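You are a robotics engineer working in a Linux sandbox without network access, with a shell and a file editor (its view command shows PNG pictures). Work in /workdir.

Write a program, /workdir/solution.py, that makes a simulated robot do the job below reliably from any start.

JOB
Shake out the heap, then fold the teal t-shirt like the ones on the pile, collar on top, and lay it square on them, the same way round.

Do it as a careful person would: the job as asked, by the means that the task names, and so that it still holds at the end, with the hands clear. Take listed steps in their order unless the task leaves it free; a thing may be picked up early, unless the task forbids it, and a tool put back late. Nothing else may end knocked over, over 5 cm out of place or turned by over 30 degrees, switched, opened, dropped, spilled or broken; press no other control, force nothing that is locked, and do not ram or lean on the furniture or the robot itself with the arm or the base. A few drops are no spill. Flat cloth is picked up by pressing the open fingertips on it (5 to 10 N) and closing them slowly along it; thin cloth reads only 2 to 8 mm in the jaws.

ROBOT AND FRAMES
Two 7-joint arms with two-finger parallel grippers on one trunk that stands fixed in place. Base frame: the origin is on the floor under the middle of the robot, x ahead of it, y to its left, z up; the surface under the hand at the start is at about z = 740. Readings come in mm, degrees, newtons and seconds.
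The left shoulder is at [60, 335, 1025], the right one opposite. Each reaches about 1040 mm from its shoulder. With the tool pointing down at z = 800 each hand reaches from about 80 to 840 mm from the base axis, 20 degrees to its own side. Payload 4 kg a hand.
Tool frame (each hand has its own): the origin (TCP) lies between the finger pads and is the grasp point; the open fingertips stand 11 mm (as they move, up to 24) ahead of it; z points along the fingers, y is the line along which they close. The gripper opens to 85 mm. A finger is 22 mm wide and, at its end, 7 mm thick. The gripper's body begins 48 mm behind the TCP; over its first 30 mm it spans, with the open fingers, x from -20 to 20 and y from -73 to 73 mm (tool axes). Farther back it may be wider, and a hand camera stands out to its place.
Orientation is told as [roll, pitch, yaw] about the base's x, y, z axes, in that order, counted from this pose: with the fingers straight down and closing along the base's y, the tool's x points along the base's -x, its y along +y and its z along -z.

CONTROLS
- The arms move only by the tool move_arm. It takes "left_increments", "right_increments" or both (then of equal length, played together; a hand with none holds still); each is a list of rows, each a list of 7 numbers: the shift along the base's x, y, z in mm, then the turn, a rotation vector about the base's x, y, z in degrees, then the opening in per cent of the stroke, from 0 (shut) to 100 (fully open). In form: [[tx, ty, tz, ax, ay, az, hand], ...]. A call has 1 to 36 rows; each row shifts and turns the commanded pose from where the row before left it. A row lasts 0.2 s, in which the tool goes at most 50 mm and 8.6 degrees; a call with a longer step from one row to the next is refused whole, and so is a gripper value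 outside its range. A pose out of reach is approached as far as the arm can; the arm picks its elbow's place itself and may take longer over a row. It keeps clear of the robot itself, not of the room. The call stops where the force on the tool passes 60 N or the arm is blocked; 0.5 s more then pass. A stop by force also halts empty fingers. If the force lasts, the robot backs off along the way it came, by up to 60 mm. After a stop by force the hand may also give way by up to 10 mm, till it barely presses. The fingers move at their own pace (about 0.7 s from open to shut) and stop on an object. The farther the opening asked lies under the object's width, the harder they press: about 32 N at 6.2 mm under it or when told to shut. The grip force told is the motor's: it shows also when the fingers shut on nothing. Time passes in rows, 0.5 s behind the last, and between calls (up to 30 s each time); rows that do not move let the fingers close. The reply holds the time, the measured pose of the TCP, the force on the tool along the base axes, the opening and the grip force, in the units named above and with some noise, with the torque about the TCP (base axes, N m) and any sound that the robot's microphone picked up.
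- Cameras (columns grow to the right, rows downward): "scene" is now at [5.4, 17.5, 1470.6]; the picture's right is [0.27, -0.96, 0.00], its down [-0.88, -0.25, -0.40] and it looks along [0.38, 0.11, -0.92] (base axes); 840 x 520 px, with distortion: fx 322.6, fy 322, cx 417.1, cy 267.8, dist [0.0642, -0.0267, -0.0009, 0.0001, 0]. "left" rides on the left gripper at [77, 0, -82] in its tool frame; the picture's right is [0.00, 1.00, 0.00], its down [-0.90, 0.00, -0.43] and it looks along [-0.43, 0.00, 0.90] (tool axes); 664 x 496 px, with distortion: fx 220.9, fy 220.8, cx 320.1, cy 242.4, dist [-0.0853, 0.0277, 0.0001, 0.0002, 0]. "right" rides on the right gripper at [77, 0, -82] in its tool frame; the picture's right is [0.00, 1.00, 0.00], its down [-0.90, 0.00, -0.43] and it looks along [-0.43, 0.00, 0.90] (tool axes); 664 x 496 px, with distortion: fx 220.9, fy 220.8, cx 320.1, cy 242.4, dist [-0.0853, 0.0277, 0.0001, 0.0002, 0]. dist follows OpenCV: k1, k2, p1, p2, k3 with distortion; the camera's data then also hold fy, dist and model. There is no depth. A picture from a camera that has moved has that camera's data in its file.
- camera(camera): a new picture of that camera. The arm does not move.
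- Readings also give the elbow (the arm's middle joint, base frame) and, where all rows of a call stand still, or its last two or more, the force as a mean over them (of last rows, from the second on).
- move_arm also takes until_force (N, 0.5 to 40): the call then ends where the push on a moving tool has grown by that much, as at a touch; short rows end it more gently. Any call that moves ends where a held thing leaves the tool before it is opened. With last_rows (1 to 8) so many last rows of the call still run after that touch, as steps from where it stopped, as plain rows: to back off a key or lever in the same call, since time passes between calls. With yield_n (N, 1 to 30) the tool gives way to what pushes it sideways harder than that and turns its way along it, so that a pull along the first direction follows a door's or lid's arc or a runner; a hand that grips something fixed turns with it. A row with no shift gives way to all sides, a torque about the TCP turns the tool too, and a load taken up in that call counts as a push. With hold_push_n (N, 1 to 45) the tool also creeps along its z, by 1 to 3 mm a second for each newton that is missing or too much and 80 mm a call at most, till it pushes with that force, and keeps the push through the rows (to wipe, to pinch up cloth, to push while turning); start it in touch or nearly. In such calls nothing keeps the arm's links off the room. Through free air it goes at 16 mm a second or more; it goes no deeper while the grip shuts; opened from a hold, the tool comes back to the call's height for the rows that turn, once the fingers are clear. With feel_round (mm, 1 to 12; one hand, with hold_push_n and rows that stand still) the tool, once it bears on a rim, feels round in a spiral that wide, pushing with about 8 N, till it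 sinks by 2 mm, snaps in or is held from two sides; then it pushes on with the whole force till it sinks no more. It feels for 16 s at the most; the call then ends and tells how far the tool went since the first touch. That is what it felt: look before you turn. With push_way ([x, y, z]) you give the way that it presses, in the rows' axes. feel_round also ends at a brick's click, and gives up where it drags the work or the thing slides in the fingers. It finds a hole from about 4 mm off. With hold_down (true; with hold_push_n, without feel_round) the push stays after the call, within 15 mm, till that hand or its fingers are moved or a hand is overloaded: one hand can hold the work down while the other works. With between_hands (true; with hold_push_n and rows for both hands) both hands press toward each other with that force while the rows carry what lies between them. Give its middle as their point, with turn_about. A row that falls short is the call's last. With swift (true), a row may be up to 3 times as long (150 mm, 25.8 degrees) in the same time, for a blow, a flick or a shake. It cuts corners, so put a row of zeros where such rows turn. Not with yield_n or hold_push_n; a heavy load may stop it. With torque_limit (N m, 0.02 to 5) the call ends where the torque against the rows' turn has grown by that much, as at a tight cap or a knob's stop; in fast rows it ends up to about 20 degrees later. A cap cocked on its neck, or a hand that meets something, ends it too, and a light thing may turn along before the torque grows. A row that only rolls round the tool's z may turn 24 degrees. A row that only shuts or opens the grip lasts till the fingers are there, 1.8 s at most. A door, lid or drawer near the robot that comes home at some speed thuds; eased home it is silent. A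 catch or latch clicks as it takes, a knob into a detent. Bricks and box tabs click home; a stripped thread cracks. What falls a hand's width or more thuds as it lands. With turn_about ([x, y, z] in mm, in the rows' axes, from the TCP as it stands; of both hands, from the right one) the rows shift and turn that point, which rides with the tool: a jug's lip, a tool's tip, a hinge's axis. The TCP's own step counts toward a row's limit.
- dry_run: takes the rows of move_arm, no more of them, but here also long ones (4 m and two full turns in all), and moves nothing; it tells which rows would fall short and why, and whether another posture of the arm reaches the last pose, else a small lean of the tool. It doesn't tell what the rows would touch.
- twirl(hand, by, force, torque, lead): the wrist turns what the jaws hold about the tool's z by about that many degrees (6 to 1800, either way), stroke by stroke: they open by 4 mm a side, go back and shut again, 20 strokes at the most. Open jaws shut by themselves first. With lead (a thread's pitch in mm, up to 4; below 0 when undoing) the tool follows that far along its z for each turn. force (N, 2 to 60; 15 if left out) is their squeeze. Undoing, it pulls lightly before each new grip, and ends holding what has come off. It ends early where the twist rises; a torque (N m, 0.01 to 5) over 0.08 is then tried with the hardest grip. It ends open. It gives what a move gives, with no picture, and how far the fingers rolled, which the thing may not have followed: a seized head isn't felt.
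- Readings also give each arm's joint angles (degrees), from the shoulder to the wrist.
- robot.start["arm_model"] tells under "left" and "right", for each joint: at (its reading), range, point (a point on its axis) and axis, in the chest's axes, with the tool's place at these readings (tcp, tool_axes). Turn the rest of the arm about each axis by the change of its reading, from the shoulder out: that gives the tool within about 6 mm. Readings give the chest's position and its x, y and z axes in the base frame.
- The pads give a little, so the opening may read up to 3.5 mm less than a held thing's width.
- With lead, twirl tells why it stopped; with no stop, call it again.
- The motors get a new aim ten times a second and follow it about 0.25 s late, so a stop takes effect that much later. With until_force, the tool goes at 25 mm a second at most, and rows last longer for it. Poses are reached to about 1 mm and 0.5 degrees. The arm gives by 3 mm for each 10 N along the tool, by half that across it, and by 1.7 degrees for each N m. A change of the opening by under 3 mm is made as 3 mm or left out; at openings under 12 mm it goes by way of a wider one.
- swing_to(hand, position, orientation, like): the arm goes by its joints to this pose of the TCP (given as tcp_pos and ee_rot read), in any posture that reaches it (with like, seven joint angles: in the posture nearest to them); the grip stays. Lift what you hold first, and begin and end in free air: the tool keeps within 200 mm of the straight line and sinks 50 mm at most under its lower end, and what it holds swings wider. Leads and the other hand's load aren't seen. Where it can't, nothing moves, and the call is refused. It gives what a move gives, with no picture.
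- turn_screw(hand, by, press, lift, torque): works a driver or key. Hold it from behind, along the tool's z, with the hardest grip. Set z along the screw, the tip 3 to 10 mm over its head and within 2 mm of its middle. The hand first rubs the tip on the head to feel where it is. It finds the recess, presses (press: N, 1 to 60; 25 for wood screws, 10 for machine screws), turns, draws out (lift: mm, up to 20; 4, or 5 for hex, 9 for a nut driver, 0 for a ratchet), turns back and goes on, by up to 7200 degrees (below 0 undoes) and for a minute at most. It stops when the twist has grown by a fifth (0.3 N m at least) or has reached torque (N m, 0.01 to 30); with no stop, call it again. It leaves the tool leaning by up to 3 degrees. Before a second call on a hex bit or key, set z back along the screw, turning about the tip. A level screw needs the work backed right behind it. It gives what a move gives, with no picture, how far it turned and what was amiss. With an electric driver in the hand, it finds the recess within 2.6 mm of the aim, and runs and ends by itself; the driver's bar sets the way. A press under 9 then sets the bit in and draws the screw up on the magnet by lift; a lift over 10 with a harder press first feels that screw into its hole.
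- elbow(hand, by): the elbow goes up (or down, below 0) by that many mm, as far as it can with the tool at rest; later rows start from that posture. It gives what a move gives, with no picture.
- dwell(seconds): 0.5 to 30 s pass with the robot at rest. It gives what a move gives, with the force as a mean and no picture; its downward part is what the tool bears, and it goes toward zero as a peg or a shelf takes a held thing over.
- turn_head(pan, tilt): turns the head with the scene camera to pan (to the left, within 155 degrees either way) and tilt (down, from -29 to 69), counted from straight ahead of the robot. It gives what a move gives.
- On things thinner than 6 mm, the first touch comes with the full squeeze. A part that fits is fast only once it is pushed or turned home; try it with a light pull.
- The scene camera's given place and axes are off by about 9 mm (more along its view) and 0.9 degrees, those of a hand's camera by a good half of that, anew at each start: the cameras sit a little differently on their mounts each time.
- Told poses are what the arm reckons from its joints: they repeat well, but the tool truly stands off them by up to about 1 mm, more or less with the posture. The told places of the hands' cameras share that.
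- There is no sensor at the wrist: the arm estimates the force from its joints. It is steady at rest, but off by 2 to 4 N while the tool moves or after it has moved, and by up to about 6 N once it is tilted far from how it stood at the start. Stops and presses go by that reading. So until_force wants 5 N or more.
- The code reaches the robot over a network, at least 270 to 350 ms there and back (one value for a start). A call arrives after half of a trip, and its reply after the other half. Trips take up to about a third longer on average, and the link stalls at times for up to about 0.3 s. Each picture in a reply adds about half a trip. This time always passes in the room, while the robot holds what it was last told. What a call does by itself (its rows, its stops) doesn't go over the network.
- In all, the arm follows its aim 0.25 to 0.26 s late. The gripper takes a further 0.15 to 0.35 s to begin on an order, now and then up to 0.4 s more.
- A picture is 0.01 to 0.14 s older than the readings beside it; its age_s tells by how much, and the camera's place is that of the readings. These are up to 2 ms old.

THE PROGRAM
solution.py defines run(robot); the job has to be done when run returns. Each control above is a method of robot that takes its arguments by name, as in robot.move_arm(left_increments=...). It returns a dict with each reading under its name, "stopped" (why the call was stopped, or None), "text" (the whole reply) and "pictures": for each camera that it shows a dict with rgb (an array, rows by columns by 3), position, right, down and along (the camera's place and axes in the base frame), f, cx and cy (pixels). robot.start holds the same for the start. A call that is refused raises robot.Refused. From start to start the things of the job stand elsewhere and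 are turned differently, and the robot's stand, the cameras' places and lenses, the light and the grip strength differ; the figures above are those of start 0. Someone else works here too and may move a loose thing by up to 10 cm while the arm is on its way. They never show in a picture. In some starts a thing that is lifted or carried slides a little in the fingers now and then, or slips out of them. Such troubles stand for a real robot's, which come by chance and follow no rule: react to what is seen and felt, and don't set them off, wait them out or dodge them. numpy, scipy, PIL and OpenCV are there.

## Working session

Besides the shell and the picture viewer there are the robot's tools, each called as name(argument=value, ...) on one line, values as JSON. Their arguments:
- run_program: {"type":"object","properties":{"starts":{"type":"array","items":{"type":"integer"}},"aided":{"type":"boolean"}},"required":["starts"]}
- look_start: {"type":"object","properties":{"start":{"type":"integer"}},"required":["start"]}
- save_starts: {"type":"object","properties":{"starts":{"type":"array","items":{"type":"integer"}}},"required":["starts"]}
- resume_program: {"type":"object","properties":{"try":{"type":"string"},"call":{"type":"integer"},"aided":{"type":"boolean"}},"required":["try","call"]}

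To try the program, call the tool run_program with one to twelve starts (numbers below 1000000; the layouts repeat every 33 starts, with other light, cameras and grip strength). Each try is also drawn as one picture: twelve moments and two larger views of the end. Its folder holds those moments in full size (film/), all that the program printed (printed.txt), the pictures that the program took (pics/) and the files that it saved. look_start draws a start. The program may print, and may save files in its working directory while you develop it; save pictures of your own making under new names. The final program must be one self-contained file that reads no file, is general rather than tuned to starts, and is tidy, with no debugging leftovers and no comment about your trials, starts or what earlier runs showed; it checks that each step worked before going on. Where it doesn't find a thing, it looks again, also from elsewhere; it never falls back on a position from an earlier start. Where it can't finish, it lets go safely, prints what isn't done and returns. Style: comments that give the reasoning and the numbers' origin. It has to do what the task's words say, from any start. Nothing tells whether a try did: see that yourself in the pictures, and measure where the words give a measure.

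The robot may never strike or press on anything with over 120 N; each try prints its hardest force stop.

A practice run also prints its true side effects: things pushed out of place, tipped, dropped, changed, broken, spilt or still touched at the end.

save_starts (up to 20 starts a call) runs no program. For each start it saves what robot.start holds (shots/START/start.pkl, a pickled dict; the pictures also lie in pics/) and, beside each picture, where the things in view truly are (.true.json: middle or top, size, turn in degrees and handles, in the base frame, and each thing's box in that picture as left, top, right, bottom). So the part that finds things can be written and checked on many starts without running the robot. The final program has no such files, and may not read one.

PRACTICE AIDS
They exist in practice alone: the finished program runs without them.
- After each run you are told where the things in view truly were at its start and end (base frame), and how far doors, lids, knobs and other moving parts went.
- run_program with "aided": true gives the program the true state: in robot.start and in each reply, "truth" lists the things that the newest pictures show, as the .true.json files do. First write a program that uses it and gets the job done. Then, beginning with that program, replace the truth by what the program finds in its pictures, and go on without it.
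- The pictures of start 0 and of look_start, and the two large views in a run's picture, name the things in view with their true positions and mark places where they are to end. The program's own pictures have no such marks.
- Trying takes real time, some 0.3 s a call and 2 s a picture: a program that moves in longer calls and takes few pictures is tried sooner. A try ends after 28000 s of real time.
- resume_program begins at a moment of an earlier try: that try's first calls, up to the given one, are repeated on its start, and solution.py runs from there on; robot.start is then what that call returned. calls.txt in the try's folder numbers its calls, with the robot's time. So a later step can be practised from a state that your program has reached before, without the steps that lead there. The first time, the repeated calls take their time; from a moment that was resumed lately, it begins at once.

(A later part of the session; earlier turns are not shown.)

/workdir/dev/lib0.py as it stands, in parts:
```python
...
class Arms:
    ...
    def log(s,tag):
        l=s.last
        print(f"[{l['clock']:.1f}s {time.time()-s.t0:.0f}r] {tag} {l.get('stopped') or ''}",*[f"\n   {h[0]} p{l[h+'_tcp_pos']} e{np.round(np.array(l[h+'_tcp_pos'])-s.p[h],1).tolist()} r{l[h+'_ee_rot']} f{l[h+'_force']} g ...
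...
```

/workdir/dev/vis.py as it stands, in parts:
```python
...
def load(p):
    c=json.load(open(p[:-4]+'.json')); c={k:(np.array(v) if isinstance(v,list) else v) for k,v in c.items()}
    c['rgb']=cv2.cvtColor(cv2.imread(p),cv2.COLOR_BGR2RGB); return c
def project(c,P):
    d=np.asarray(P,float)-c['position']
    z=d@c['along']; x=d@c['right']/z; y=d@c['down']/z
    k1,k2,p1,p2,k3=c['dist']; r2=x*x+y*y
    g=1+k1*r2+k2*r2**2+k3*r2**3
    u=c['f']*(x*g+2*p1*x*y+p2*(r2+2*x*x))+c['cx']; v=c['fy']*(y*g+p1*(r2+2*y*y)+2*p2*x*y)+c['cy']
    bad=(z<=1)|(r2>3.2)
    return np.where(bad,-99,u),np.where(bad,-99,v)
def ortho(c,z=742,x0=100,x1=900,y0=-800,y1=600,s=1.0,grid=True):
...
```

```bash
cd /workdir/dev; for f in e3.py e4.py e5.py e10.py sheet.py crop.py; do echo "#### $f"; cat $f; done
```

```text
#### e3.py
def run(robot):
    A=Arms(robot); V=190
    hem,u,v=shirt_frame(robot.start['truth'][0])
    robot.turn_head(pan=0,tilt=50)
    Y={'left':90,'right':-90}; S={'left':1,'right':-1}; yc=30
    e=28
    pinch(A,{h:(hem+u*381+v*V*S[h],-u*np.cos(np.radians(e))-v*S[h]*np.sin(np.radians(e)),Y[h],(0,0)) for h in HANDS})
    W=np.linalg.norm(A.p['left']-A.p['right'])/2
    def at(x,z,lean,g=0,w=W): return {h:([x,yc+S[h]*w,z],ori(Y[h]-S[h]*e,(lean,0)),g) for h in HANDS}
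    def seq(*ws,**kw): return A.go(**{h:[w[h] for w in ws] for h in HANDS},**kw)
    A.go(step=20,**{h:[(A.p[h]+[0,0,40],None,0)] for h in HANDS}); A.log('up')
    seq(at(560,1200,30)); A.log('hang'); A.shot('scene','left')
    A.play({h:[[30,0,-35,0,0,0,0],[-30,0,35,0,0,0,0]]*2+[[0]*7]*2 for h in HANDS}); A.log('shaken'); A.shot('scene')
    seq(at(765,1150,45),at(765,1115,45),at(735,1080,40),at(560,930,10),step=35); A.log('half'); A.shot('scene','left')
    seq(at(410,800,0),at(350,780,0),at(350,772,0),step=30); A.log('down'); A.shot('left')
    seq(at(350,772,0,30),at(350,772,0,30),at(345,800,0,30),at(345,860,0,30),step=20); A.log('released')
    A.go(left=[([400,330,1050],ori(0),45)],right=[([400,-330,1050],ori(0),45)]); A.log('clear'); A.shot('scene')
#### e4.py
def side(A,s,yc,vf,zend):
    t=A.shot('scene')['truth'][0]; c=np.array(t['own_corners'])[:,:2]
    hem=c[:2][np.argmax(s*c[:2,1])]; tip=c[2:][np.argmax(s*c[2:,1])]
    far,near=('left','right') if s>0 else ('right','left')
    n=np.array([0,-s]); 
    A.go(**{far:[([hem[0]-40,hem[1],900],ori(0),45)]})
    A.go(**{near:[([tip[0],tip[1],860],ori(0),45)]})
    if not pinch(A,{far:(hem+[-18,0],n,0,(0,0),22),near:(tip+[4,0],n,0,(0,0),28)}): return
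    yf=yc+s*vf; path={}
    for h in HANDS:
        p=A.p[h].copy(); rho=s*(p[1]-yf)
        path[h]=[([p[0],yf+s*rho*np.cos(f),769+(zend-769)*f/np.pi+0.75*rho*np.sin(f)],None,0) for f in np.radians(np.arange(15,181,15))]
    A.go(**{h:p[:6] for h,p in path.items()}); A.log('apex'); A.shot('scene',far)
    A.go(**{h:p[6:] for h,p in path.items()}); A.log('over'); A.shot(far,near)
    A.go(step=15,**{h:[(None,None,28),(None,None,28),(A.p[h]+[0,-s*15,15],None,28),(A.p[h]+[0,-s*20,70],None,28)] for h in HANDS}); A.log('released')
    A.go(**{near:[([400,-s*330,1000],ori(0),45)],far:[(A.p[far]+[0,0,100],ori(0),45)]})
    park(A)
def run(robot):
    A=Arms(robot)
    side(A,1,30,88,776)
    side(A,-1,30,88,780)
    A.shot('scene')
#### e5.py
def run(robot):
    A=Arms(robot); A.g={h:42 for h in HANDS}; elbows(A); A.log('elbows')
    S={'left':1,'right':-1}; yc=29
    A.go(**{h:[([560,yc+S[h]*160,950],None,None)] for h in HANDS})
    spin(A,left=270,right=-270); A.log('spun')
    A.go(**{h:[([680,yc+S[h]*65,850],ori(-90*S[h],(0,-S[h]*6)),None)] for h in HANDS}); A.log('near')
    if not pinch(A,{h:((701,yc+S[h]*54),(-1,0),-90*S[h],(0,-S[h]*6)) for h in HANDS},depth=24,w=40,z0=774): return
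    A.shot('left')
    x0=A.p['left'][0]; x1=305; rho=(x0-x1)/2
    def path(h,ds): return [([x0-d,A.p[h][1],769+14*d/2/rho+min(1.2*d,0.68*rho,1.0*(2*rho-d))],None,0) for d in ds]
    A.go(step=30,**{h:path(h,[20,0.57*rho,rho]) for h in HANDS}); A.log('apex'); A.shot('scene','left')
    A.go(step=30,**{h:path(h,[1.32*rho,2*rho]) for h in HANDS}); A.log('over'); A.shot('left')
    A.go(step=15,**{h:[(None,None,28),(None,None,28),(A.p[h]+[-15,0,15],None,28),(A.p[h]+[-20,0,70],None,28)] for h in HANDS}); A.log('released')
    A.go(**{h:[([400,yc+S[h]*260,1000],ori(-90*S[h]),None)] for h in HANDS}); A.log('away'); A.shot('scene','left')
#### e10.py
def run(robot):
    A=Arms(robot); A.g={h:42 for h in HANDS}
    elbows(A); A.log('elbows')
    yc=29; S={'left':1,'right':-1}; L={'left':(5,0),'right':(5,0)}
    A.go(**{h:[([300,yc+S[h]*75,880],ori(-90*S[h],L[h]),None)] for h in HANDS}); A.log('pre')
    if not pinch(A,{h:((268,yc+S[h]*65),(1,0),-90*S[h],L[h]) for h in HANDS},depth=38,w=56,z0=768,push=9): return
    a=14; u=unit(a); C=np.array([537,-399.]); A.sync()
    off={h:A.p[h][1]-yc for h in HANDS}
    def pose(c,z,a=0,fw=0,sd=0,g=0):
        o={}
        for h in HANDS:
            R=ori(a-90,(fw,-sd)) if h=='left' else ori(a+90,(0,-sd*0.6))
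            o[h]=(np.array([*(np.array(c)+unit(a+90)*off[h]),z-20])+R.apply([0,0,20]),R,g)
        return o
    def seq(*ws,**kw): return A.go(**{h:[w[h] for w in ws] for h in HANDS},**kw)
    seq(pose((315,yc),800),pose((350,yc),845),step=30); A.log('lift'); A.shot('scene','right','left')
    seq(pose((440,yc),950,sd=0),pose((480,yc),1040,sd=0),step=30); A.log('hang'); A.shot('scene','right')
    def at(s,z,fw=0,sd=0,g=0): return pose(C+u*s,z,a,fw,sd,g)
    seq(at(-120,1040,5,22),at(-120,1005,5,22),step=35); A.log('over'); A.shot('right')
    seq(at(-100,975,6,22),at(-15,915,10,25),step=20); A.log('half'); A.shot('right')
    seq(at(55,850,14,27),at(80,822,15,28),step=20); A.log('down'); A.shot('right','left')
    seq(at(80,822,15,28,35),at(80,822,15,28,35),at(100,827,19,28,35),at(100,900,19,28,35),step=15); A.log('released')
    A.go(left=[([450,100,1000],ori(-90),100)],right=[([*(C+u*20+[0,60]),1020],ori(90),100)]); A.shot('right')
    A.go(left=[([400,300,1000],ori(-90),100)],right=[([400,-100,1100],None,100)]); A.shot('scene')
#### sheet.py
"""sheet.py RUN [spec ...]  spec: NNN (raw) | NNNo (ortho) ; default all but the start pictures"""
import sys,glob,os
from vis import *
run=glob.glob(f'/workdir/runs/{sys.argv[1]}*')[0]
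specs=sys.argv[2:] or [os.path.basename(p)[:3] for p in sorted(glob.glob(run+'/pics/*.png')) if '000_' not in p]
W,H=560,420;ims=[]
for s in specs:
    p=glob.glob(f'{run}/pics/{s[:3]}_*.png')[0]; c=load(p)
    if s[3:]=='o': im=ortho(c,x0=190,x1=850,y0=-560,y1=320,s=880/W)
    elif s[3:]=='s': im=ortho(c,x0=260,x1=800,y0=-360,y1=360,s=720/W)
    elif s[3:]=='p': im=ortho(c,z=785,x0=270,x1=720,y0=-680,y1=-80,s=600/W)
    else:
        im=cv2.cvtColor(c['rgb'],cv2.COLOR_RGB2BGR)
        if 'scene' in p: im=im[20:440,140:700] if s[3:]!='f' else im
    im=cv2.resize(im,(W,H),interpolation=cv2.INTER_AREA); cv2.putText(im,os.path.basename(p)[:-4],(5,H-8),0,.6,(255,255,255),2); ims.append(im)
n=3 if len(ims)>4 or len(ims)==3 else 2
while len(ims)%n: ims.append(ims[0]*0)
cv2.imwrite('/workdir/dev/s.jpg',np.vstack([np.hstack(ims[i:i+n]) for i in range(0,len(ims),n)]),[1,90])
#### crop.py
import sys,glob,os,cv2,numpy as np
run=glob.glob(f'/workdir/runs/{sys.argv[1]}*')[0]; n=int(sys.argv[2]); box=eval(sys.argv[3]) if len(sys.argv)>3 else (190,100,450,340)
ps=sorted(glob.glob(run+'/pics/*.png'))[-n:]
ims=[]
for p in ps:
    im=cv2.imread(p)[box[1]:box[3],box[0]:box[2]]; im=cv2.resize(im,(440,int(440*im.shape[0]/im.shape[1])),interpolation=cv2.INTER_CUBIC); im=(255*(im/255.)**.75).astype('u1')
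    cv2.putText(im,os.path.basename(p)[:-4],(5,18),0,.6,(255,255,255),2); ims.append(im)
while len(ims)%4: ims.append(ims[0]*0)
cv2.imwrite('/workdir/dev/s.jpg',np.vstack([np.hstack(ims[i:i+4]) for i in range(0,len(ims),4)]),[1,90])
```

View /workdir/start0/pics/000_scene.png

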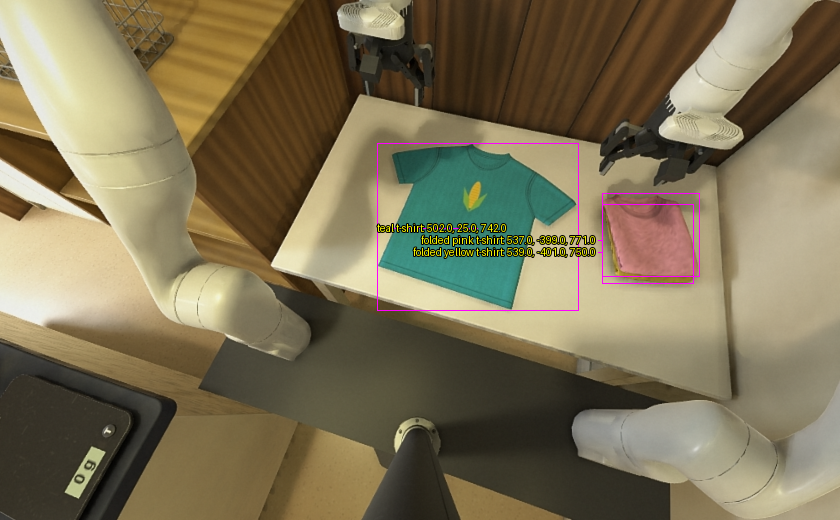

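```bash
cd /workdir; ls runs/014_start0 runs/014_start0/pics runs/007_start0/pics runs/008_start0/pics runs/009_start0/pics runs/007_start29/pics; cat shots/0/pics/000_scene.true.json; python3 -c "
import pickle
s=pickle.load(open('shots/0/start.pkl','rb'))
print(s.keys()); print(s['arm_model']); print(s['text'])"; cat dev/tab.py dev/mont.py
```

```text
runs/007_start0/pics:
000_left.json
000_left.png
000_right.json
000_right.png
000_scene.json
000_scene.png
009_scene.json
009_scene.png
010_left.json
010_left.png
012_scene.json
012_scene.png
014_scene.json
014_scene.png
015_left.json
015_left.png
017_left.json
017_left.png
021_scene.json
021_scene.png

runs/007_start29/pics:
000_left.json
000_left.png
000_right.json
000_right.png
000_scene.json
000_scene.png
009_scene.json
009_scene.png
010_left.json
010_left.png
012_scene.json
012_scene.png
014_scene.json
014_scene.png
015_left.json
015_left.png
017_left.json
017_left.png
021_scene.json
021_scene.png

runs/008_start0/pics:
024_scene.json
024_scene.png
025_scene.json
025_scene.png
034_scene.json
034_scene.png
035_left.json
035_left.png
037_left.json
037_left.png
038_right.json
038_right.png
044_scene.json
044_scene.png
053_scene.json
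053_scene.png
054_right.json
054_right.png
056_right.json
056_right.png
057_left.json
057_left.png
063_scene.json
063_scene.png

runs/009_start0/pics:
066_scene.json
066_scene.png
078_left.json
078_left.png
080_scene.json
080_scene.png
081_left.json
081_left.png
083_left.json
083_left.png
087_scene.json
087_scene.png
088_left.json
088_left.png

runs/014_start0:
calls.txt
film
film.png
pics
printed.txt
solution.py

runs/014_start0/pics:
092_left.json
092_left.png
102_scene.json
102_scene.png
103_right.json
103_right.png
104_left.json
104_left.png
106_scene.json
106_scene.png
107_right.json
107_right.png
109_right.json
109_right.png
112_right.json
112_right.png
114_right.json
114_right.png
115_left.json
115_left.png
119_right.json
119_right.png
121_scene.json
121_scene.png
{"time_s": 0.0, "things": [{"name": "teal t-shirt", "centre": [502.0, 25.0, 742.0], "corners": [[629.0, 271.0, 743.0], [279.0, 202.0, 742.0], [263.0, -131.0, 742.0], [605.0, -233.0, 743.0]], "top_z": 749.0, "own_corners": [[279.0, 202.0, 742.0], [263.0, -131.0, 742.0], [605.0, -233.0, 743.0], [629.0, 271.0, 743.0]], "lies_open": 1.0, "neck": [705.0, 15.0, 742.0], "box": [377, 143, 578, 310]}, {"name": "folded pink t-shirt", "centre": [537.0, -399.0, 771.0], "size": [189.0, 229.0, 21.0], "yaw": -76.0, "tilt": 0, "foot_top_z": [761.0, 782.0], "box": [602, 193, 699, 276]}, {"name": "folded yellow t-shirt", "centre": [539.0, -401.0, 750.0], "size": [189.0, 229.0, 21.0], "yaw": -78.0, "tilt": 0, "foot_top_z": [738.0, 762.0], "box": [602, 204, 693, 283]}]}dict_keys(['stopped', 'text', 'clock', 'left_tcp_pos', 'left_ee_rot', 'left_force', 'left_ft_torque', 'left_finger_gap', 'left_grasp_force', 'left_joint angles', 'left_elbow', 'right_tcp_pos', 'right_ee_rot', 'right_force', 'right_ft_torque', 'right_finger_gap',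 'right_grasp_force', 'right_joint angles', 'right_elbow', 'chest position', 'chest axes', 'head pan, tilt', 'pictures', 'arm_model'])
{'left': {'at': [-5.26, 23.77, -30.86, 80.66, 12.19, 78.84, 154.23], 'range': [[-175.0, 175.0], [-126.0, 126.0], [-175.0, 175.0], [2.0, 145.0], [-175.0, 175.0], [-117.0, 117.0], [-175.0, 175.0]], 'point': [[60.0, 330.0, -128.4], [59.5, 335.4, 0.0], [143.4, 349.5, 192.5], [225.3, 351.5, 386.4], [407.0, 256.8, 347.5], [500.5, 211.4, 327.1], [500.6, 211.3, 159.6]], 'axis': [[0.0, 0.0, -1.0], [-0.0917, 0.9958, 0.0], [0.4013, 0.037, 0.9152], [0.3887, 0.8979, -0.2067], [0.8835, -0.4269, -0.1929], [0.4352, 0.9004, 0.0005], [0.0009, 0.0001, -1.0]], 'slides': [False, False, False, False, False, False, False], 'tcp': [500.7, 211.3, 17.6], 'tool_axes': [[-1.0, 0.0005, -0.0009], [0.0005, 1.0, 0.0001], [0.0009, 0.0001, -1.0]]}, 'right': {'at': [-26.67, 33.37, -62.13, 90.93, 30.33, 74.29, 140.02], 'range': [[-175.0, 175.0], [-126.0, 126.0], [-175.0, 175.0], [2.0, 145.0], [-175.0, 175.0], [-117.0, 117.0], [-175.0, 175.0]], 'point': [[60.0, -330.0, -128.4], [57.6, -334.8, 0.0], [158.1, -392.4, 175.7], [258.7, -439.6, 354.5], [409.5, -305.9, 301.2], [487.5, -240.2, 272.5], [487.5, -240.0, 105.1]], 'axis': [[0.0, 0.0, 1.0], [0.4488, 0.8936, 0.0], [-0.4915, 0.2468, -0.8352], [-0.45, 0.7491, 0.4862], [-0.7376, -0.6187, 0.2706], [-0.6427, 0.7662, 0.0], [-0.0001, -0.0001, 1.0]], 'slides': [False, False, False, False, False, False, False], 'tcp': [487.5, -240.0, -37.0], 'tool_axes': [[-1.0, -0.0001, -0.0001], [-0.0001, 1.0, 0.0001], [0.0001, 0.0001, -1.0]]}}
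clock: 0.0
left_tcp_pos: [500.6, 211.3, 1042.4]
left_ee_rot: [0.0, -0.1, 0.0]
left_force: [0.0, 0.0, 0.0]
left_ft_torque: [0.0, 0.0, 0.0]
left_finger_gap: 85.3
left_grasp_force: 0.1
left_joint angles: [-5.3, 23.8, -30.9, 80.7, 12.2, 78.8, 154.2]
left_elbow: [225.0, 351.0, 1411.2]
right_tcp_pos: [487.5, -240.1, 987.9]
right_ee_rot: [0.0, 0.0, 0.0]
right_force: [0.0, 0.0, 0.0]
right_ft_torque: [0.0, 0.0, 0.0]
right_finger_gap: 85.3
right_grasp_force: 0.0
right_joint angles: [-26.7, 33.4, -62.1, 90.9, 30.3, 74.3, 140.0]
right_elbow: [259.0, -440.0, 1378.8]
chest position: [-0.2, 0.0, 1024.8]
chest axes: [[1.0, -0.0002, 0.0], [0.0002, 1.0, 0.0], [0.0, 0.0, 1.0]]
head pan, tilt: [15.9, 66.5]
from vis import *
ims=[]
for i in range(33):
    d=pickle.load(open(f'../shots/{i}/start.pkl','rb'))
    im=ortho(d['pictures']['scene'],z=740,x0=100,x1=950,y0=-800,y1=600,s=4,grid=False)
    for x in (200,800): cv2.line(im,(0,int((950-x)/4)),(350,int((950-x)/4)),(0,0,255),1)
    for y in (-600,0,400): cv2.line(im,(int((600-y)/4),0),(int((600-y)/4),220),(0,0,255),1)
    cv2.putText(im,str(i),(5,20),0,.7,(255,255,255),2); ims.append(im)
ims+=[ims[0]*0]*2
cv2.imwrite('t.jpg',np.vstack([np.hstack(ims[i:i+5]) for i in range(0,35,5)]))
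import pickle,cv2,numpy as np,json
ids=list(range(35))+[66]
for k in range(3):
    ims=[]
    for i in ids[k*12:k*12+12]:
        d=pickle.load(open(f'shots/{i}/start.pkl','rb'))
        im=cv2.cvtColor(d['pictures']['scene']['rgb'],cv2.COLOR_RGB2BGR)
        im=cv2.resize(im,(630,390),interpolation=cv2.INTER_AREA)
        cv2.putText(im,str(i),(5,30),0,1,(0,0,255),2)
        ims.append(im)
    M=np.vstack([np.hstack(ims[r*3:r*3+3]) for r in range(4)])
    cv2.imwrite(f'dev/m{k}.jpg',M)
for i in ids:
    t=json.load(open(f'shots/{i}/pics/000_scene.true.json'))['things']
    print(i,[(x['name'],x['centre'],x.get('neck'),x.get('lies_open'),x.get('top_z'),x.get('size'),x.get('yaw')) for x in t])
```

View /workdir/runs/014_start0/film.png

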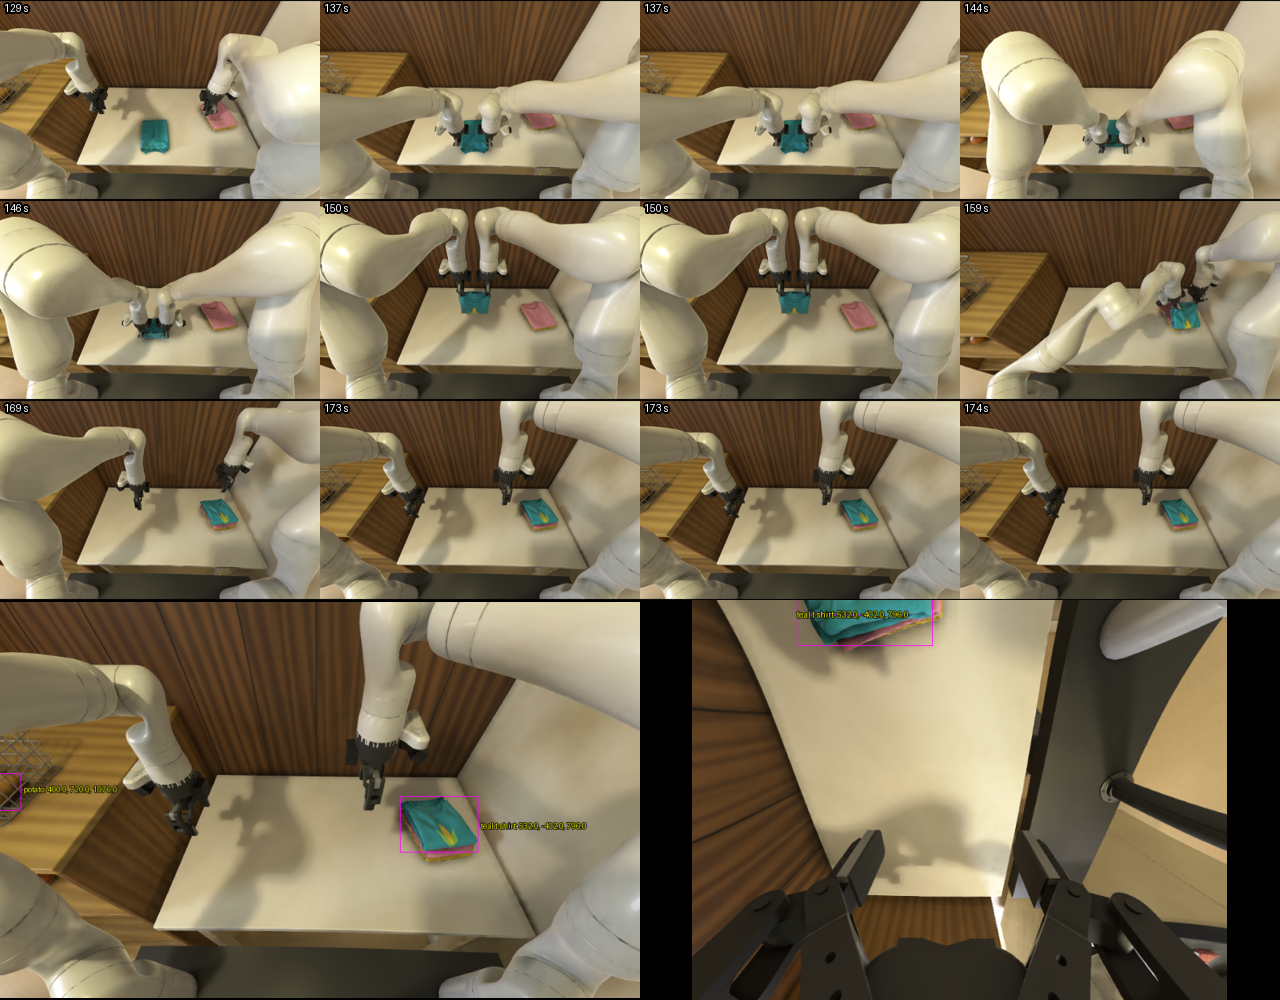

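View /workdir/dev/t.jpg

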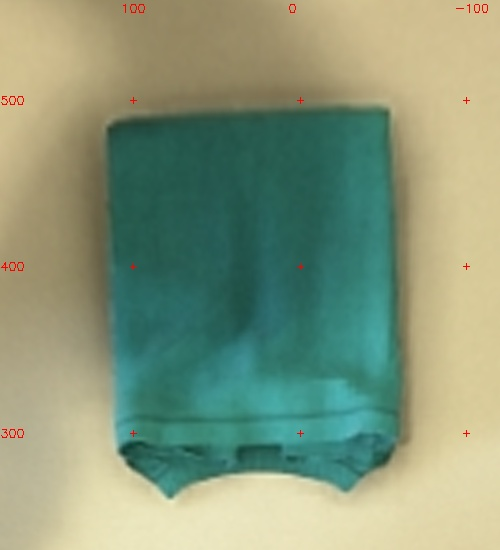

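```bash
cd /workdir/dev; python3 tab.py; python3 - <<'E'
from vis import *
c=load('/workdir/runs/014_start0/pics/119_right.png')
a=ortho(c,z=795,x0=380,x1=700,y0=-560,y1=-240,s=0.5)
c=load('/workdir/start0/pics/000_right.png')
import pickle
d=pickle.load(open('../shots/0/start.pkl','rb'))
b=ortho(d['pictures']['right'],z=782,x0=380,x1=700,y0=-560,y1=-240,s=0.5)
cv2.imwrite('s.jpg',np.hstack([a,b]))
E
```

```text
(no output)
```

View /workdir/dev/t.jpg

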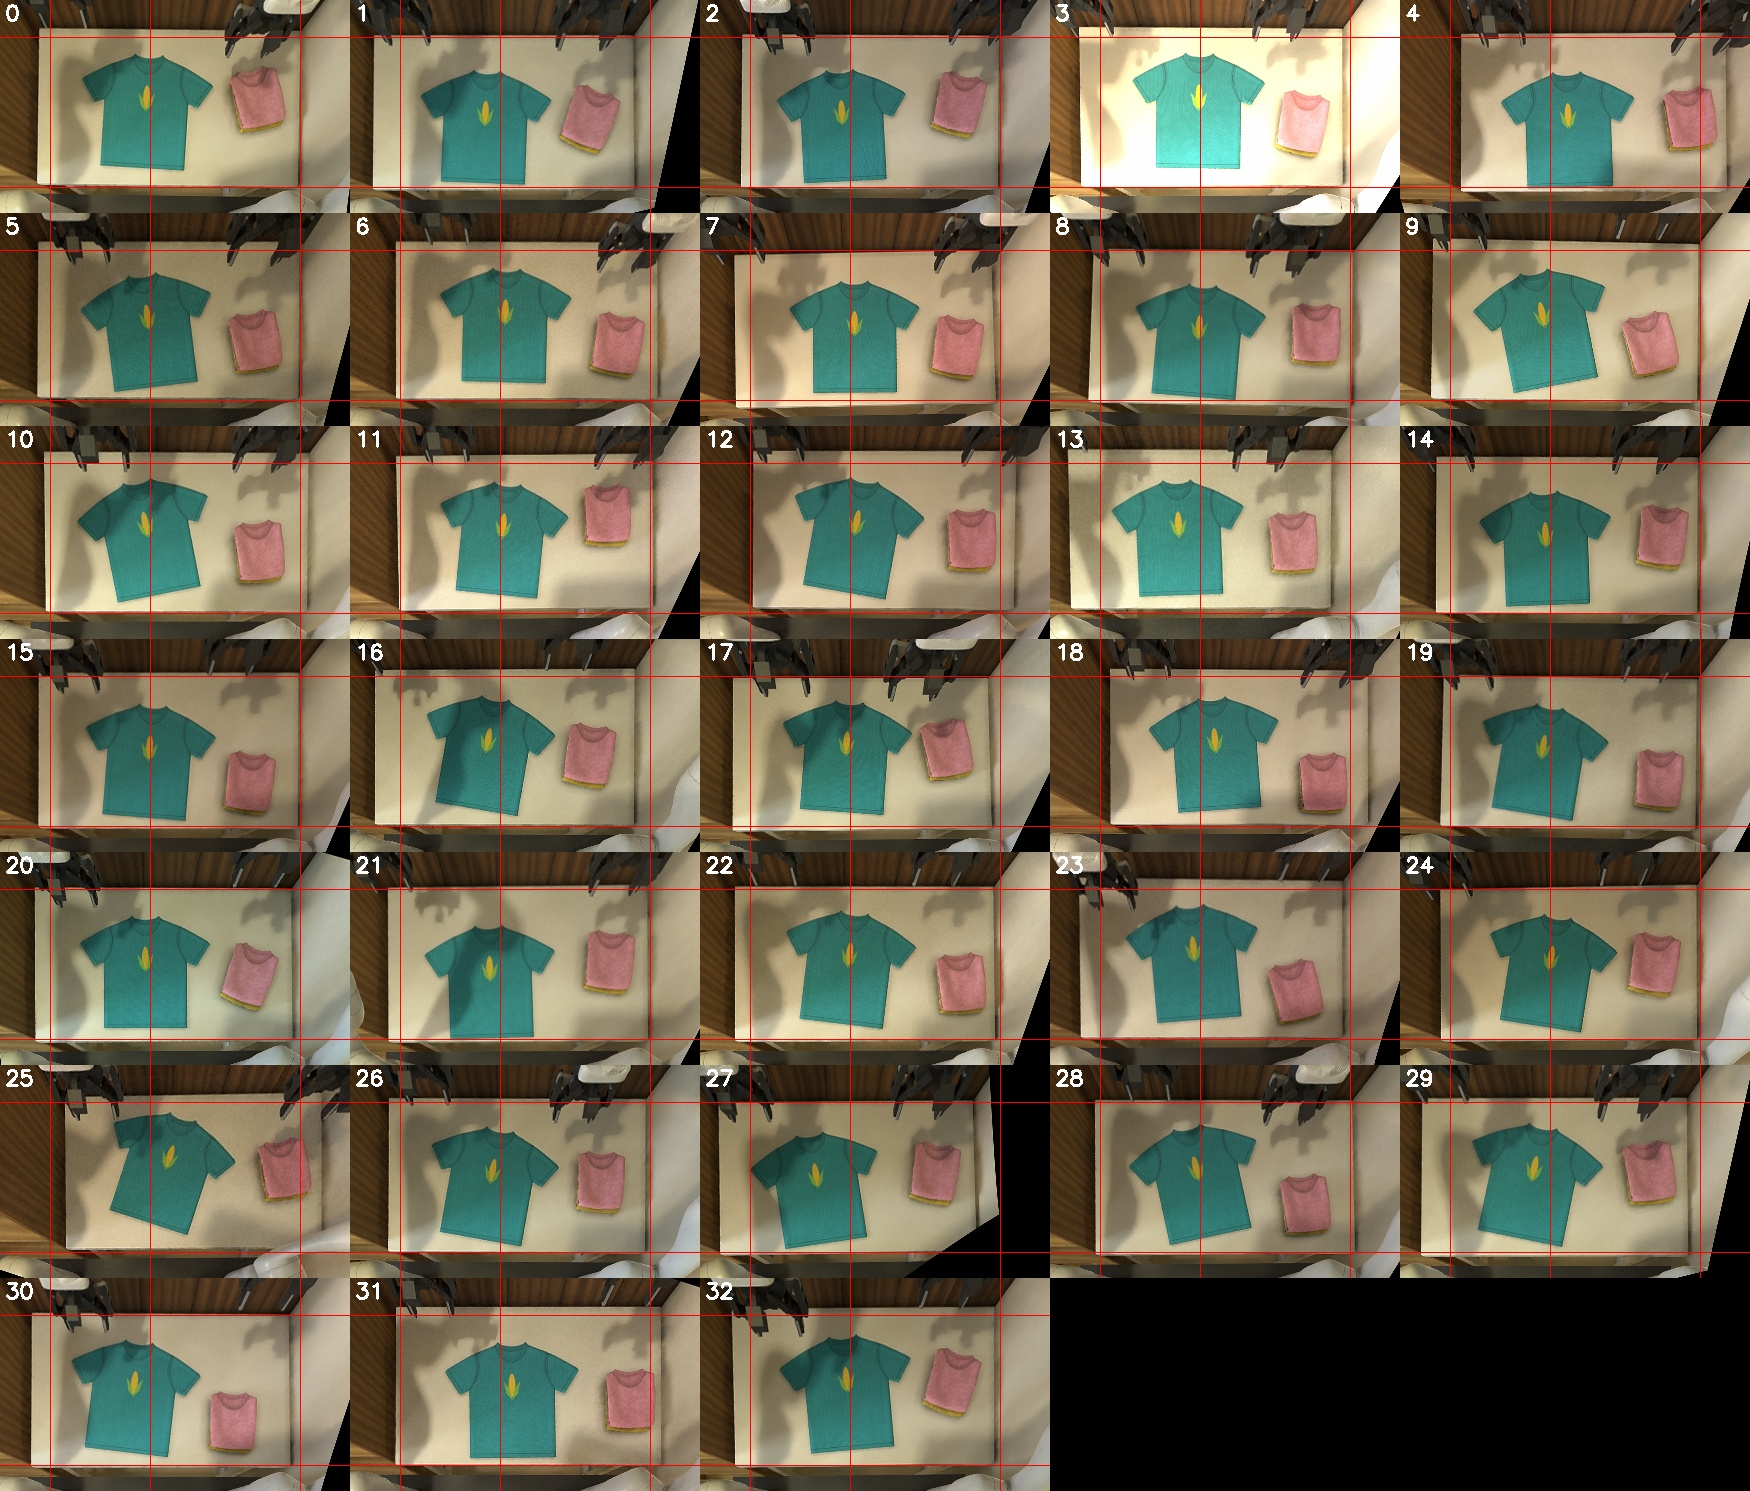

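View /workdir/dev/s.jpg

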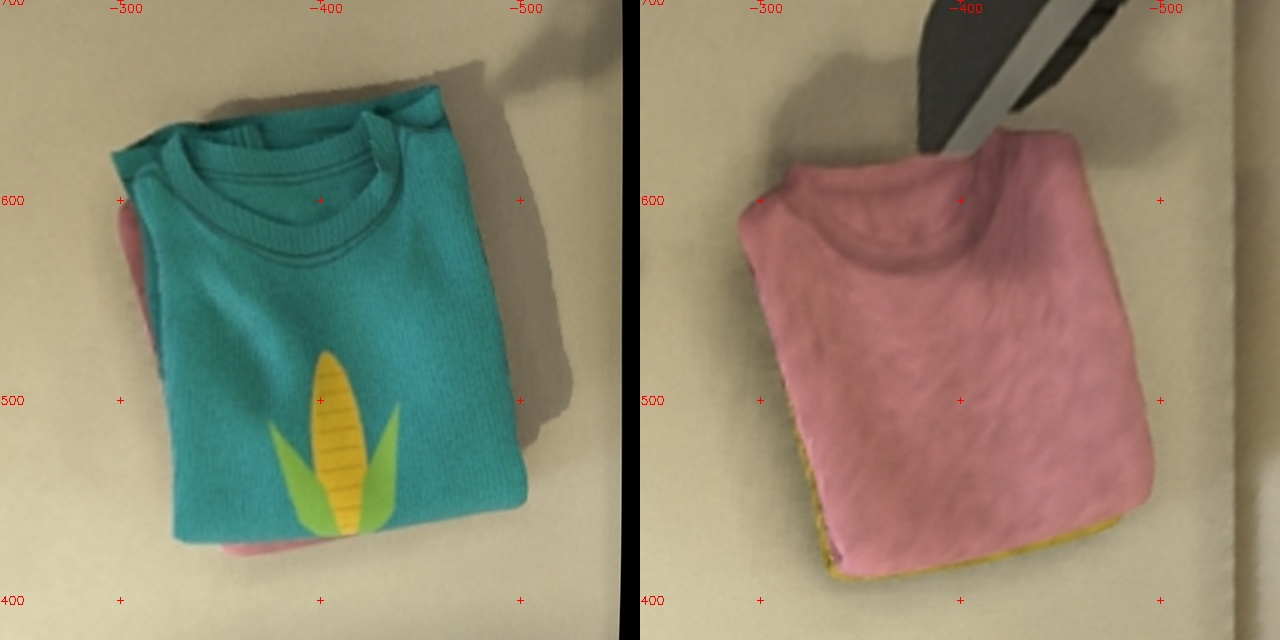

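```bash
mkdir -p /workdir/dev/src; cd /workdir/dev; cat > col.py <<'E'
from vis import *
# colour statistics relative to the table, and the wall's place
for i in list(range(35))+[66]:
    d=pickle.load(open(f'../shots/{i}/start.pkl','rb')); T=json.load(open(f'../shots/{i}/pics/000_scene.true.json'))['things']
    T={t['name']:t for t in T}; p=T['folded pink t-shirt']; s=T['teal t-shirt']; yl=T['folded yellow t-shirt']
    c=d['pictures']['scene']
    def at(P,r=2):
        u,v=project(c,np.array(P,float)); u=int(u);v=int(v); return c['rgb'][v-r:v+r+1,u-r:u+r+1].reshape(-1,3).mean(0)
    im=ortho(c,z=740,x0=250,x1=750,y0=-800,y1=650,s=1,grid=False).astype('f4')
    g=np.log(im.mean(2)+10); prof=np.median(g,0); ys=np.arange(650,-800,-1)
    ridge=cv2.GaussianBlur(prof[None],(0,0),12)[0]-cv2.GaussianBlur(prof[None],(0,0),2)[0]
    m=(ys<p['centre'][1]-110)&(ys>p['centre'][1]-300); wall=ys[m][np.argmax(ridge[m])]
    gr=np.gradient(cv2.GaussianBlur(prof[None],(0,0),2)[0]); m=ys>300; left=ys[m][np.argmax(gr[m])]
    tb=at([p['centre'][0]-170 if p['centre'][0]>450 else p['centre'][0]+200,p['centre'][1],740]); te=at(np.array(s['centre'])+[-100,-60,0]); pk=at(np.array(p['centre'])+[-30,0,10])
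    ch=lambda q:np.round(np.log([q[0]/q[1],q[2]/q[1]]),2)
    a=p['yaw']+90
    print(i,'pile',p['centre'][:2],'a',a,'wall',wall,'left',left,'W',left-wall,'gap',p['centre'][1]-wall,'| tab',tb.round(),ch(tb),'teal',(ch(te)-ch(tb)).round(2),'pink',(ch(pk)-ch(tb)).round(2),s['centre'][2],p['foot_top_z'][1],p['size'][:2])
E
python3 col.py
```

```text
0 pile [537.0, -399.0] a 14.0 wall -600 left 450 W 1050 gap 201.0 | tab [207. 196. 155.] [ 0.06 -0.23] teal [-0.91  0.12] pink [0.37 0.13] 742.0 782.0 [189.0, 229.0]
1 pile [477.0, -346.0] a -21.0 wall -537 left 509 W 1046 gap 191.0 | tab [198. 189. 159.] [ 0.04 -0.17] teal [-0.95  0.11] pink [0.37 0.17] 742.0 782.0 [189.0, 229.0]
2 pile [535.0, -407.0] a -13.0 wall -596 left 436 W 1032 gap 189.0 | tab [187. 177. 153.] [ 0.05 -0.14] teal [-0.93  0.12] pink [0.4  0.14] 742.0 782.0 [189.0, 229.0]
3 pile [441.0, -406.0] a -11.0 wall -571 left 481 W 1052 gap 165.0 | tab [255. 253. 213.] [ 0.01 -0.17] teal [-0.8   0.09] pink [0.14 0.14] 742.0 782.0 [189.0, 229.0]
4 pile [474.0, -519.0] a 8.0 wall -707 left 358 W 1065 gap 188.0 | tab [198. 179. 149.] [ 0.1  -0.18] teal [-0.94  0.14] pink [0.36 0.15] 742.0 782.0 [189.0, 229.0]
5 pile [418.0, -393.0] a 10.0 wall -599 left 452 W 1051 gap 206.0 | tab [148. 134. 101.] [ 0.1  -0.28] teal [-0.97  0.16] pink [0.38 0.18] 742.0 782.0 [189.0, 229.0]
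6 pile [410.0, -454.0] a -10.0 wall -632 left 419 W 1051 gap 178.0 | tab [190. 171. 135.] [ 0.11 -0.24] teal [-0.93  0.14] pink [0.35 0.18] 742.0 782.0 [189.0, 229.0]
7 pile [424.0, -418.0] a -11.0 wall -576 left 462 W 1038 gap 158.0 | tab [194. 170. 134.] [ 0.13 -0.24] teal [-0.94  0.15] pink [0.36 0.19] 742.0 782.0 [189.0, 229.0]
8 pile [479.0, -423.0] a 0.0 wall -611 left 439 W 1050 gap 188.0 | tab [183. 170. 138.] [ 0.08 -0.2 ] teal [-0.94  0.13] pink [0.38 0.17] 742.0 782.0 [189.0, 229.0]
9 pile [417.0, -378.0] a 15.0 wall -594 left 474 W 1068 gap 216.0 | tab [202. 184. 146.] [ 0.09 -0.23] teal [-0.93  0.15] pink [0.35 0.14] 742.0 782.0 [189.0, 229.0]
10 pile [428.0, -423.0] a 6.0 wall -633 left 423 W 1056 gap 210.0 | tab [190. 177. 141.] [ 0.07 -0.23] teal [-0.93  0.14] pink [0.35 0.16] 742.0 782.0 [189.0, 229.0]
11 pile [565.0, -429.0] a 1.0 wall -613 left 412 W 1025 gap 184.0 | tab [220. 205. 171.] [ 0.07 -0.18] teal [-0.93  0.12] pink [0.38 0.17] 742.0 782.0 [189.0, 229.0]
12 pile [463.0, -443.0] a 2.0 wall -662 left 390 W 1052 gap 219.0 | tab [150. 132. 107.] [ 0.13 -0.21] teal [-0.95  0.14] pink [0.36 0.18] 742.0 782.0 [189.0, 229.0]
13 pile [451.0, -366.0] a 3.0 wall -526 left 524 W 1050 gap 160.0 | tab [173. 164. 133.] [ 0.06 -0.2 ] teal [-0.94  0.13] pink [0.34 0.17] 742.0 782.0 [189.0, 229.0]
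14 pile [497.0, -425.0] a -6.0 wall -592 left 458 W 1050 gap 167.0 | tab [178. 166. 134.] [ 0.07 -0.21] teal [-0.95  0.13] pink [0.38 0.15] 742.0 782.0 [189.0, 229.0]
15 pile [378.0, -373.0] a -7.0 wall -595 left 448 W 1043 gap 222.0 | tab [166. 150. 120.] [ 0.1  -0.23] teal [-0.95  0.16] pink [0.38 0.18] 742.0 782.0 [189.0, 229.0]
16 pile [470.0, -341.0] a -9.0 wall -539 left 503 W 1042 gap 198.0 | tab [186. 176. 143.] [ 0.05 -0.21] teal [-0.93  0.13] pink [0.38 0.17] 742.0 782.0 [189.0, 229.0]
17 pile [515.0, -390.0] a 11.0 wall -561 left 471 W 1032 gap 171.0 | tab [197. 188. 154.] [ 0.05 -0.2 ] teal [-0.93  0.11] pink [0.38 0.16] 742.0 782.0 [189.0, 229.0]
18 pile [362.0, -480.0] a 2.0 wall -673 left 361 W 1034 gap 193.0 | tab [191. 172. 142.] [ 0.1 -0.2] teal [-0.94  0.15] pink [0.37 0.17] 742.0 782.0 [189.0, 229.0]
19 pile [400.0, -415.0] a -4.0 wall -587 left 434 W 1021 gap 172.0 | tab [159. 148. 117.] [ 0.07 -0.23] teal [-0.95  0.16] pink [0.38 0.21] 742.0 782.0 [189.0, 229.0]
20 pile [457.0, -395.0] a -19.0 wall -569 left 647 W 1216 gap 174.0 | tab [146. 148. 126.] [-0.01 -0.16] teal [-0.94  0.12] pink [0.38 0.17] 742.0 782.0 [189.0, 229.0]
21 pile [507.0, -414.0] a -6.0 wall -592 left 450 W 1042 gap 178.0 | tab [189. 179. 145.] [ 0.05 -0.21] teal [-0.94  0.15] pink [0.38 0.16] 742.0 782.0 [189.0, 229.0]
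22 pile [423.0, -429.0] a 5.0 wall -579 left 463 W 1042 gap 150.0 | tab [180. 165. 129.] [ 0.09 -0.25] teal [-0.94  0.16] pink [0.35 0.19] 742.0 782.0 [189.0, 229.0]
23 pile [377.0, -377.0] a 14.0 wall -571 left 483 W 1054 gap 194.0 | tab [174. 159. 132.] [ 0.09 -0.18] teal [-0.93  0.14] pink [0.37 0.17] 742.0 782.0 [189.0, 229.0]
24 pile [497.0, -398.0] a -9.0 wall -589 left 440 W 1029 gap 191.0 | tab [167. 157. 128.] [ 0.06 -0.21] teal [-0.93  0.12] pink [0.41 0.16] 742.0 782.0 [189.0, 229.0]
25 pile [504.0, -513.0] a 10.0 wall -688 left 340 W 1028 gap 175.0 | tab [178. 162. 131.] [ 0.09 -0.22] teal [-0.91  0.12] pink [0.39 0.15] 742.0 782.0 [189.0, 229.0]
26 pile [478.0, -386.0] a -3.0 wall -583 left 448 W 1031 gap 197.0 | tab [161. 157. 132.] [ 0.03 -0.17] teal [-0.92  0.1 ] pink [0.41 0.15] 742.0 782.0 [189.0, 229.0]
27 pile [513.0, -355.0] a -10.0 wall -579 left 525 W 1104 gap 224.0 | tab [180. 171. 140.] [ 0.05 -0.2 ] teal [-0.93  0.11] pink [0.38 0.18] 742.0 782.0 [189.0, 229.0]
28 pile [390.0, -417.0] a 6.0 wall -617 left 421 W 1038 gap 200.0 | tab [147. 136. 110.] [ 0.07 -0.21] teal [-0.95  0.15] pink [0.36 0.19] 742.0 782.0 [189.0, 229.0]
29 pile [515.0, -367.0] a 8.0 wall -552 left 516 W 1068 gap 185.0 | tab [193. 185. 152.] [ 0.05 -0.19] teal [-0.92  0.1 ] pink [0.39 0.14] 742.0 782.0 [189.0, 229.0]
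30 pile [377.0, -336.0] a -3.0 wall -560 left 477 W 1037 gap 224.0 | tab [193. 180. 151.] [ 0.07 -0.18] teal [-0.94  0.15] pink [0.33 0.2 ] 742.0 782.0 [189.0, 229.0]
31 pile [445.0, -491.0] a 1.0 wall -645 left 419 W 1064 gap 154.0 | tab [184. 169. 138.] [ 0.09 -0.2 ] teal [-0.95  0.15] pink [0.37 0.17] 742.0 782.0 [189.0, 229.0]
32 pile [519.0, -399.0] a -17.0 wall -578 left 468 W 1046 gap 179.0 | tab [181. 171. 141.] [ 0.06 -0.2 ] teal [-0.95  0.14] pink [0.38 0.18] 742.0 782.0 [189.0, 229.0]
33 pile [537.0, -399.0] a 14.0 wall -591 left 462 W 1053 gap 192.0 | tab [199. 194. 161.] [ 0.02 -0.19] teal [-0.92  0.13] pink [0.39 0.14] 742.0 782.0 [189.0, 229.0]
34 pile [477.0, -346.0] a -21.0 wall -517 left 525 W 1042 gap 171.0 | tab [199. 187. 152.] [ 0.06 -0.21] teal [-0.94  0.16] pink [0.34 0.19] 742.0 782.0 [189.0, 229.0]
66 pile [537.0, -399.0] a 14.0 wall -590 left 473 W 1063 gap 191.0 | tab [228. 173. 124.] [ 0.28 -0.33] teal [-0.89  0.12] pink [0.41 0.11] 742.0 782.0 [189.0, 229.0]
```

save_starts(starts=[100,101,102,103,104,105,106,107,108,109,110,111,112,113,114,115,116,117,118,119])

```text
shots/100: start.pkl, pics/000_scene.true.json, pics/000_right.true.json, pics/000_left.true.json
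shots/101: start.pkl, pics/000_scene.true.json, pics/000_right.true.json, pics/000_left.true.json
shots/102: start.pkl, pics/000_scene.true.json, pics/000_right.true.json, pics/000_left.true.json
shots/103: start.pkl, pics/000_scene.true.json, pics/000_right.true.json, pics/000_left.true.json
shots/104: start.pkl, pics/000_scene.true.json, pics/000_right.true.json, pics/000_left.true.json
shots/105: start.pkl, pics/000_scene.true.json, pics/000_right.true.json, pics/000_left.true.json
shots/106: start.pkl, pics/000_scene.true.json, pics/000_right.true.json, pics/000_left.true.json
shots/107: start.pkl, pics/000_scene.true.json, pics/000_right.true.json, pics/000_left.true.json
shots/108: start.pkl, pics/000_scene.true.json, pics/000_right.true.json, pics/000_left.true.json
shots/109: start.pkl, pics/000_scene.true.json, pics/000_right.true.json, pics/000_left.true.json
shots/110: start.pkl, pics/000_scene.true.json, pics/000_right.true.json, pics/000_left.true.json
shots/111: start.pkl, pics/000_scene.true.json, pics/000_right.true.json, pics/000_left.true.json
shots/112: start.pkl, pics/000_scene.true.json, pics/000_right.true.json, pics/000_left.true.json
shots/113: start.pkl, pics/000_scene.true.json, pics/000_right.true.json, pics/000_left.true.json
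shots/114: start.pkl, pics/000_scene.true.json, pics/000_right.true.json, pics/000_left.true.json
shots/115: start.pkl, pics/000_scene.true.json, pics/000_right.true.json, pics/000_left.true.json
shots/116: start.pkl, pics/000_scene.true.json, pics/000_right.true.json, pics/000_left.true.json
shots/117: start.pkl, pics/000_scene.true.json, pics/000_right.true.json, pics/000_left.true.json
shots/118: start.pkl, pics/000_scene.true.json, pics/000_right.true.json, pics/000_left.true.json
shots/119: start.pkl, pics/000_scene.true.json, pics/000_right.true.json, pics/000_left.true.json
```

save_starts(starts=[120,121,122,123,124,125,126,127,128,129,130,131,132,133,134,135,136,137,138,139])

```text
shots/120: start.pkl, pics/000_scene.true.json, pics/000_right.true.json, pics/000_left.true.json
shots/121: start.pkl, pics/000_scene.true.json, pics/000_right.true.json, pics/000_left.true.json
shots/122: start.pkl, pics/000_scene.true.json, pics/000_right.true.json, pics/000_left.true.json
shots/123: start.pkl, pics/000_scene.true.json, pics/000_right.true.json, pics/000_left.true.json
shots/124: start.pkl, pics/000_scene.true.json, pics/000_right.true.json, pics/000_left.true.json
shots/125: start.pkl, pics/000_scene.true.json, pics/000_right.true.json, pics/000_left.true.json
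shots/126: start.pkl, pics/000_scene.true.json, pics/000_right.true.json, pics/000_left.true.json
shots/127: start.pkl, pics/000_scene.true.json, pics/000_right.true.json, pics/000_left.true.json
shots/128: start.pkl, pics/000_scene.true.json, pics/000_right.true.json, pics/000_left.true.json
shots/129: start.pkl, pics/000_scene.true.json, pics/000_right.true.json, pics/000_left.true.json
shots/130: start.pkl, pics/000_scene.true.json, pics/000_right.true.json, pics/000_left.true.json
shots/131: start.pkl, pics/000_scene.true.json, pics/000_right.true.json, pics/000_left.true.json
shots/132: start.pkl, pics/000_scene.true.json, pics/000_right.true.json, pics/000_left.true.json
shots/133: start.pkl, pics/000_scene.true.json, pics/000_right.true.json, pics/000_left.true.json
shots/134: start.pkl, pics/000_scene.true.json, pics/000_right.true.json, pics/000_left.true.json
shots/135: start.pkl, pics/000_scene.true.json, pics/000_right.true.json, pics/000_left.true.json
shots/136: start.pkl, pics/000_scene.true.json, pics/000_right.true.json, pics/000_left.true.json
shots/137: start.pkl, pics/000_scene.true.json, pics/000_right.true.json, pics/000_left.true.json
shots/138: start.pkl, pics/000_scene.true.json, pics/000_right.true.json, pics/000_left.true.json
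shots/139: start.pkl, pics/000_scene.true.json, pics/000_right.true.json, pics/000_left.true.json
```

save_starts(starts=[140,141,142,143,144,145,146,147,148,149,150,151,152,153,154,155,156,157,158,159])

```text
shots/140: start.pkl, pics/000_scene.true.json, pics/000_right.true.json, pics/000_left.true.json
shots/141: start.pkl, pics/000_scene.true.json, pics/000_right.true.json, pics/000_left.true.json
shots/142: start.pkl, pics/000_scene.true.json, pics/000_right.true.json, pics/000_left.true.json
shots/143: start.pkl, pics/000_scene.true.json, pics/000_right.true.json, pics/000_left.true.json
shots/144: start.pkl, pics/000_scene.true.json, pics/000_right.true.json, pics/000_left.true.json
shots/145: start.pkl, pics/000_scene.true.json, pics/000_right.true.json, pics/000_left.true.json
shots/146: start.pkl, pics/000_scene.true.json, pics/000_right.true.json, pics/000_left.true.json
shots/147: start.pkl, pics/000_scene.true.json, pics/000_right.true.json, pics/000_left.true.json
shots/148: start.pkl, pics/000_scene.true.json, pics/000_right.true.json, pics/000_left.true.json
shots/149: start.pkl, pics/000_scene.true.json, pics/000_right.true.json, pics/000_left.true.json
shots/150: start.pkl, pics/000_scene.true.json, pics/000_right.true.json, pics/000_left.true.json
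shots/151: start.pkl, pics/000_scene.true.json, pics/000_right.true.json, pics/000_left.true.json
shots/152: start.pkl, pics/000_scene.true.json, pics/000_right.true.json, pics/000_left.true.json
shots/153: start.pkl, pics/000_scene.true.json, pics/000_right.true.json, pics/000_left.true.json
shots/154: start.pkl, pics/000_scene.true.json, pics/000_right.true.json, pics/000_left.true.json
shots/155: start.pkl, pics/000_scene.true.json, pics/000_right.true.json, pics/000_left.true.json
shots/156: start.pkl, pics/000_scene.true.json, pics/000_right.true.json, pics/000_left.true.json
shots/157: start.pkl, pics/000_scene.true.json, pics/000_right.true.json, pics/000_left.true.json
shots/158: start.pkl, pics/000_scene.true.json, pics/000_right.true.json, pics/000_left.true.json
shots/159: start.pkl, pics/000_scene.true.json, pics/000_right.true.json, pics/000_left.true.json
```

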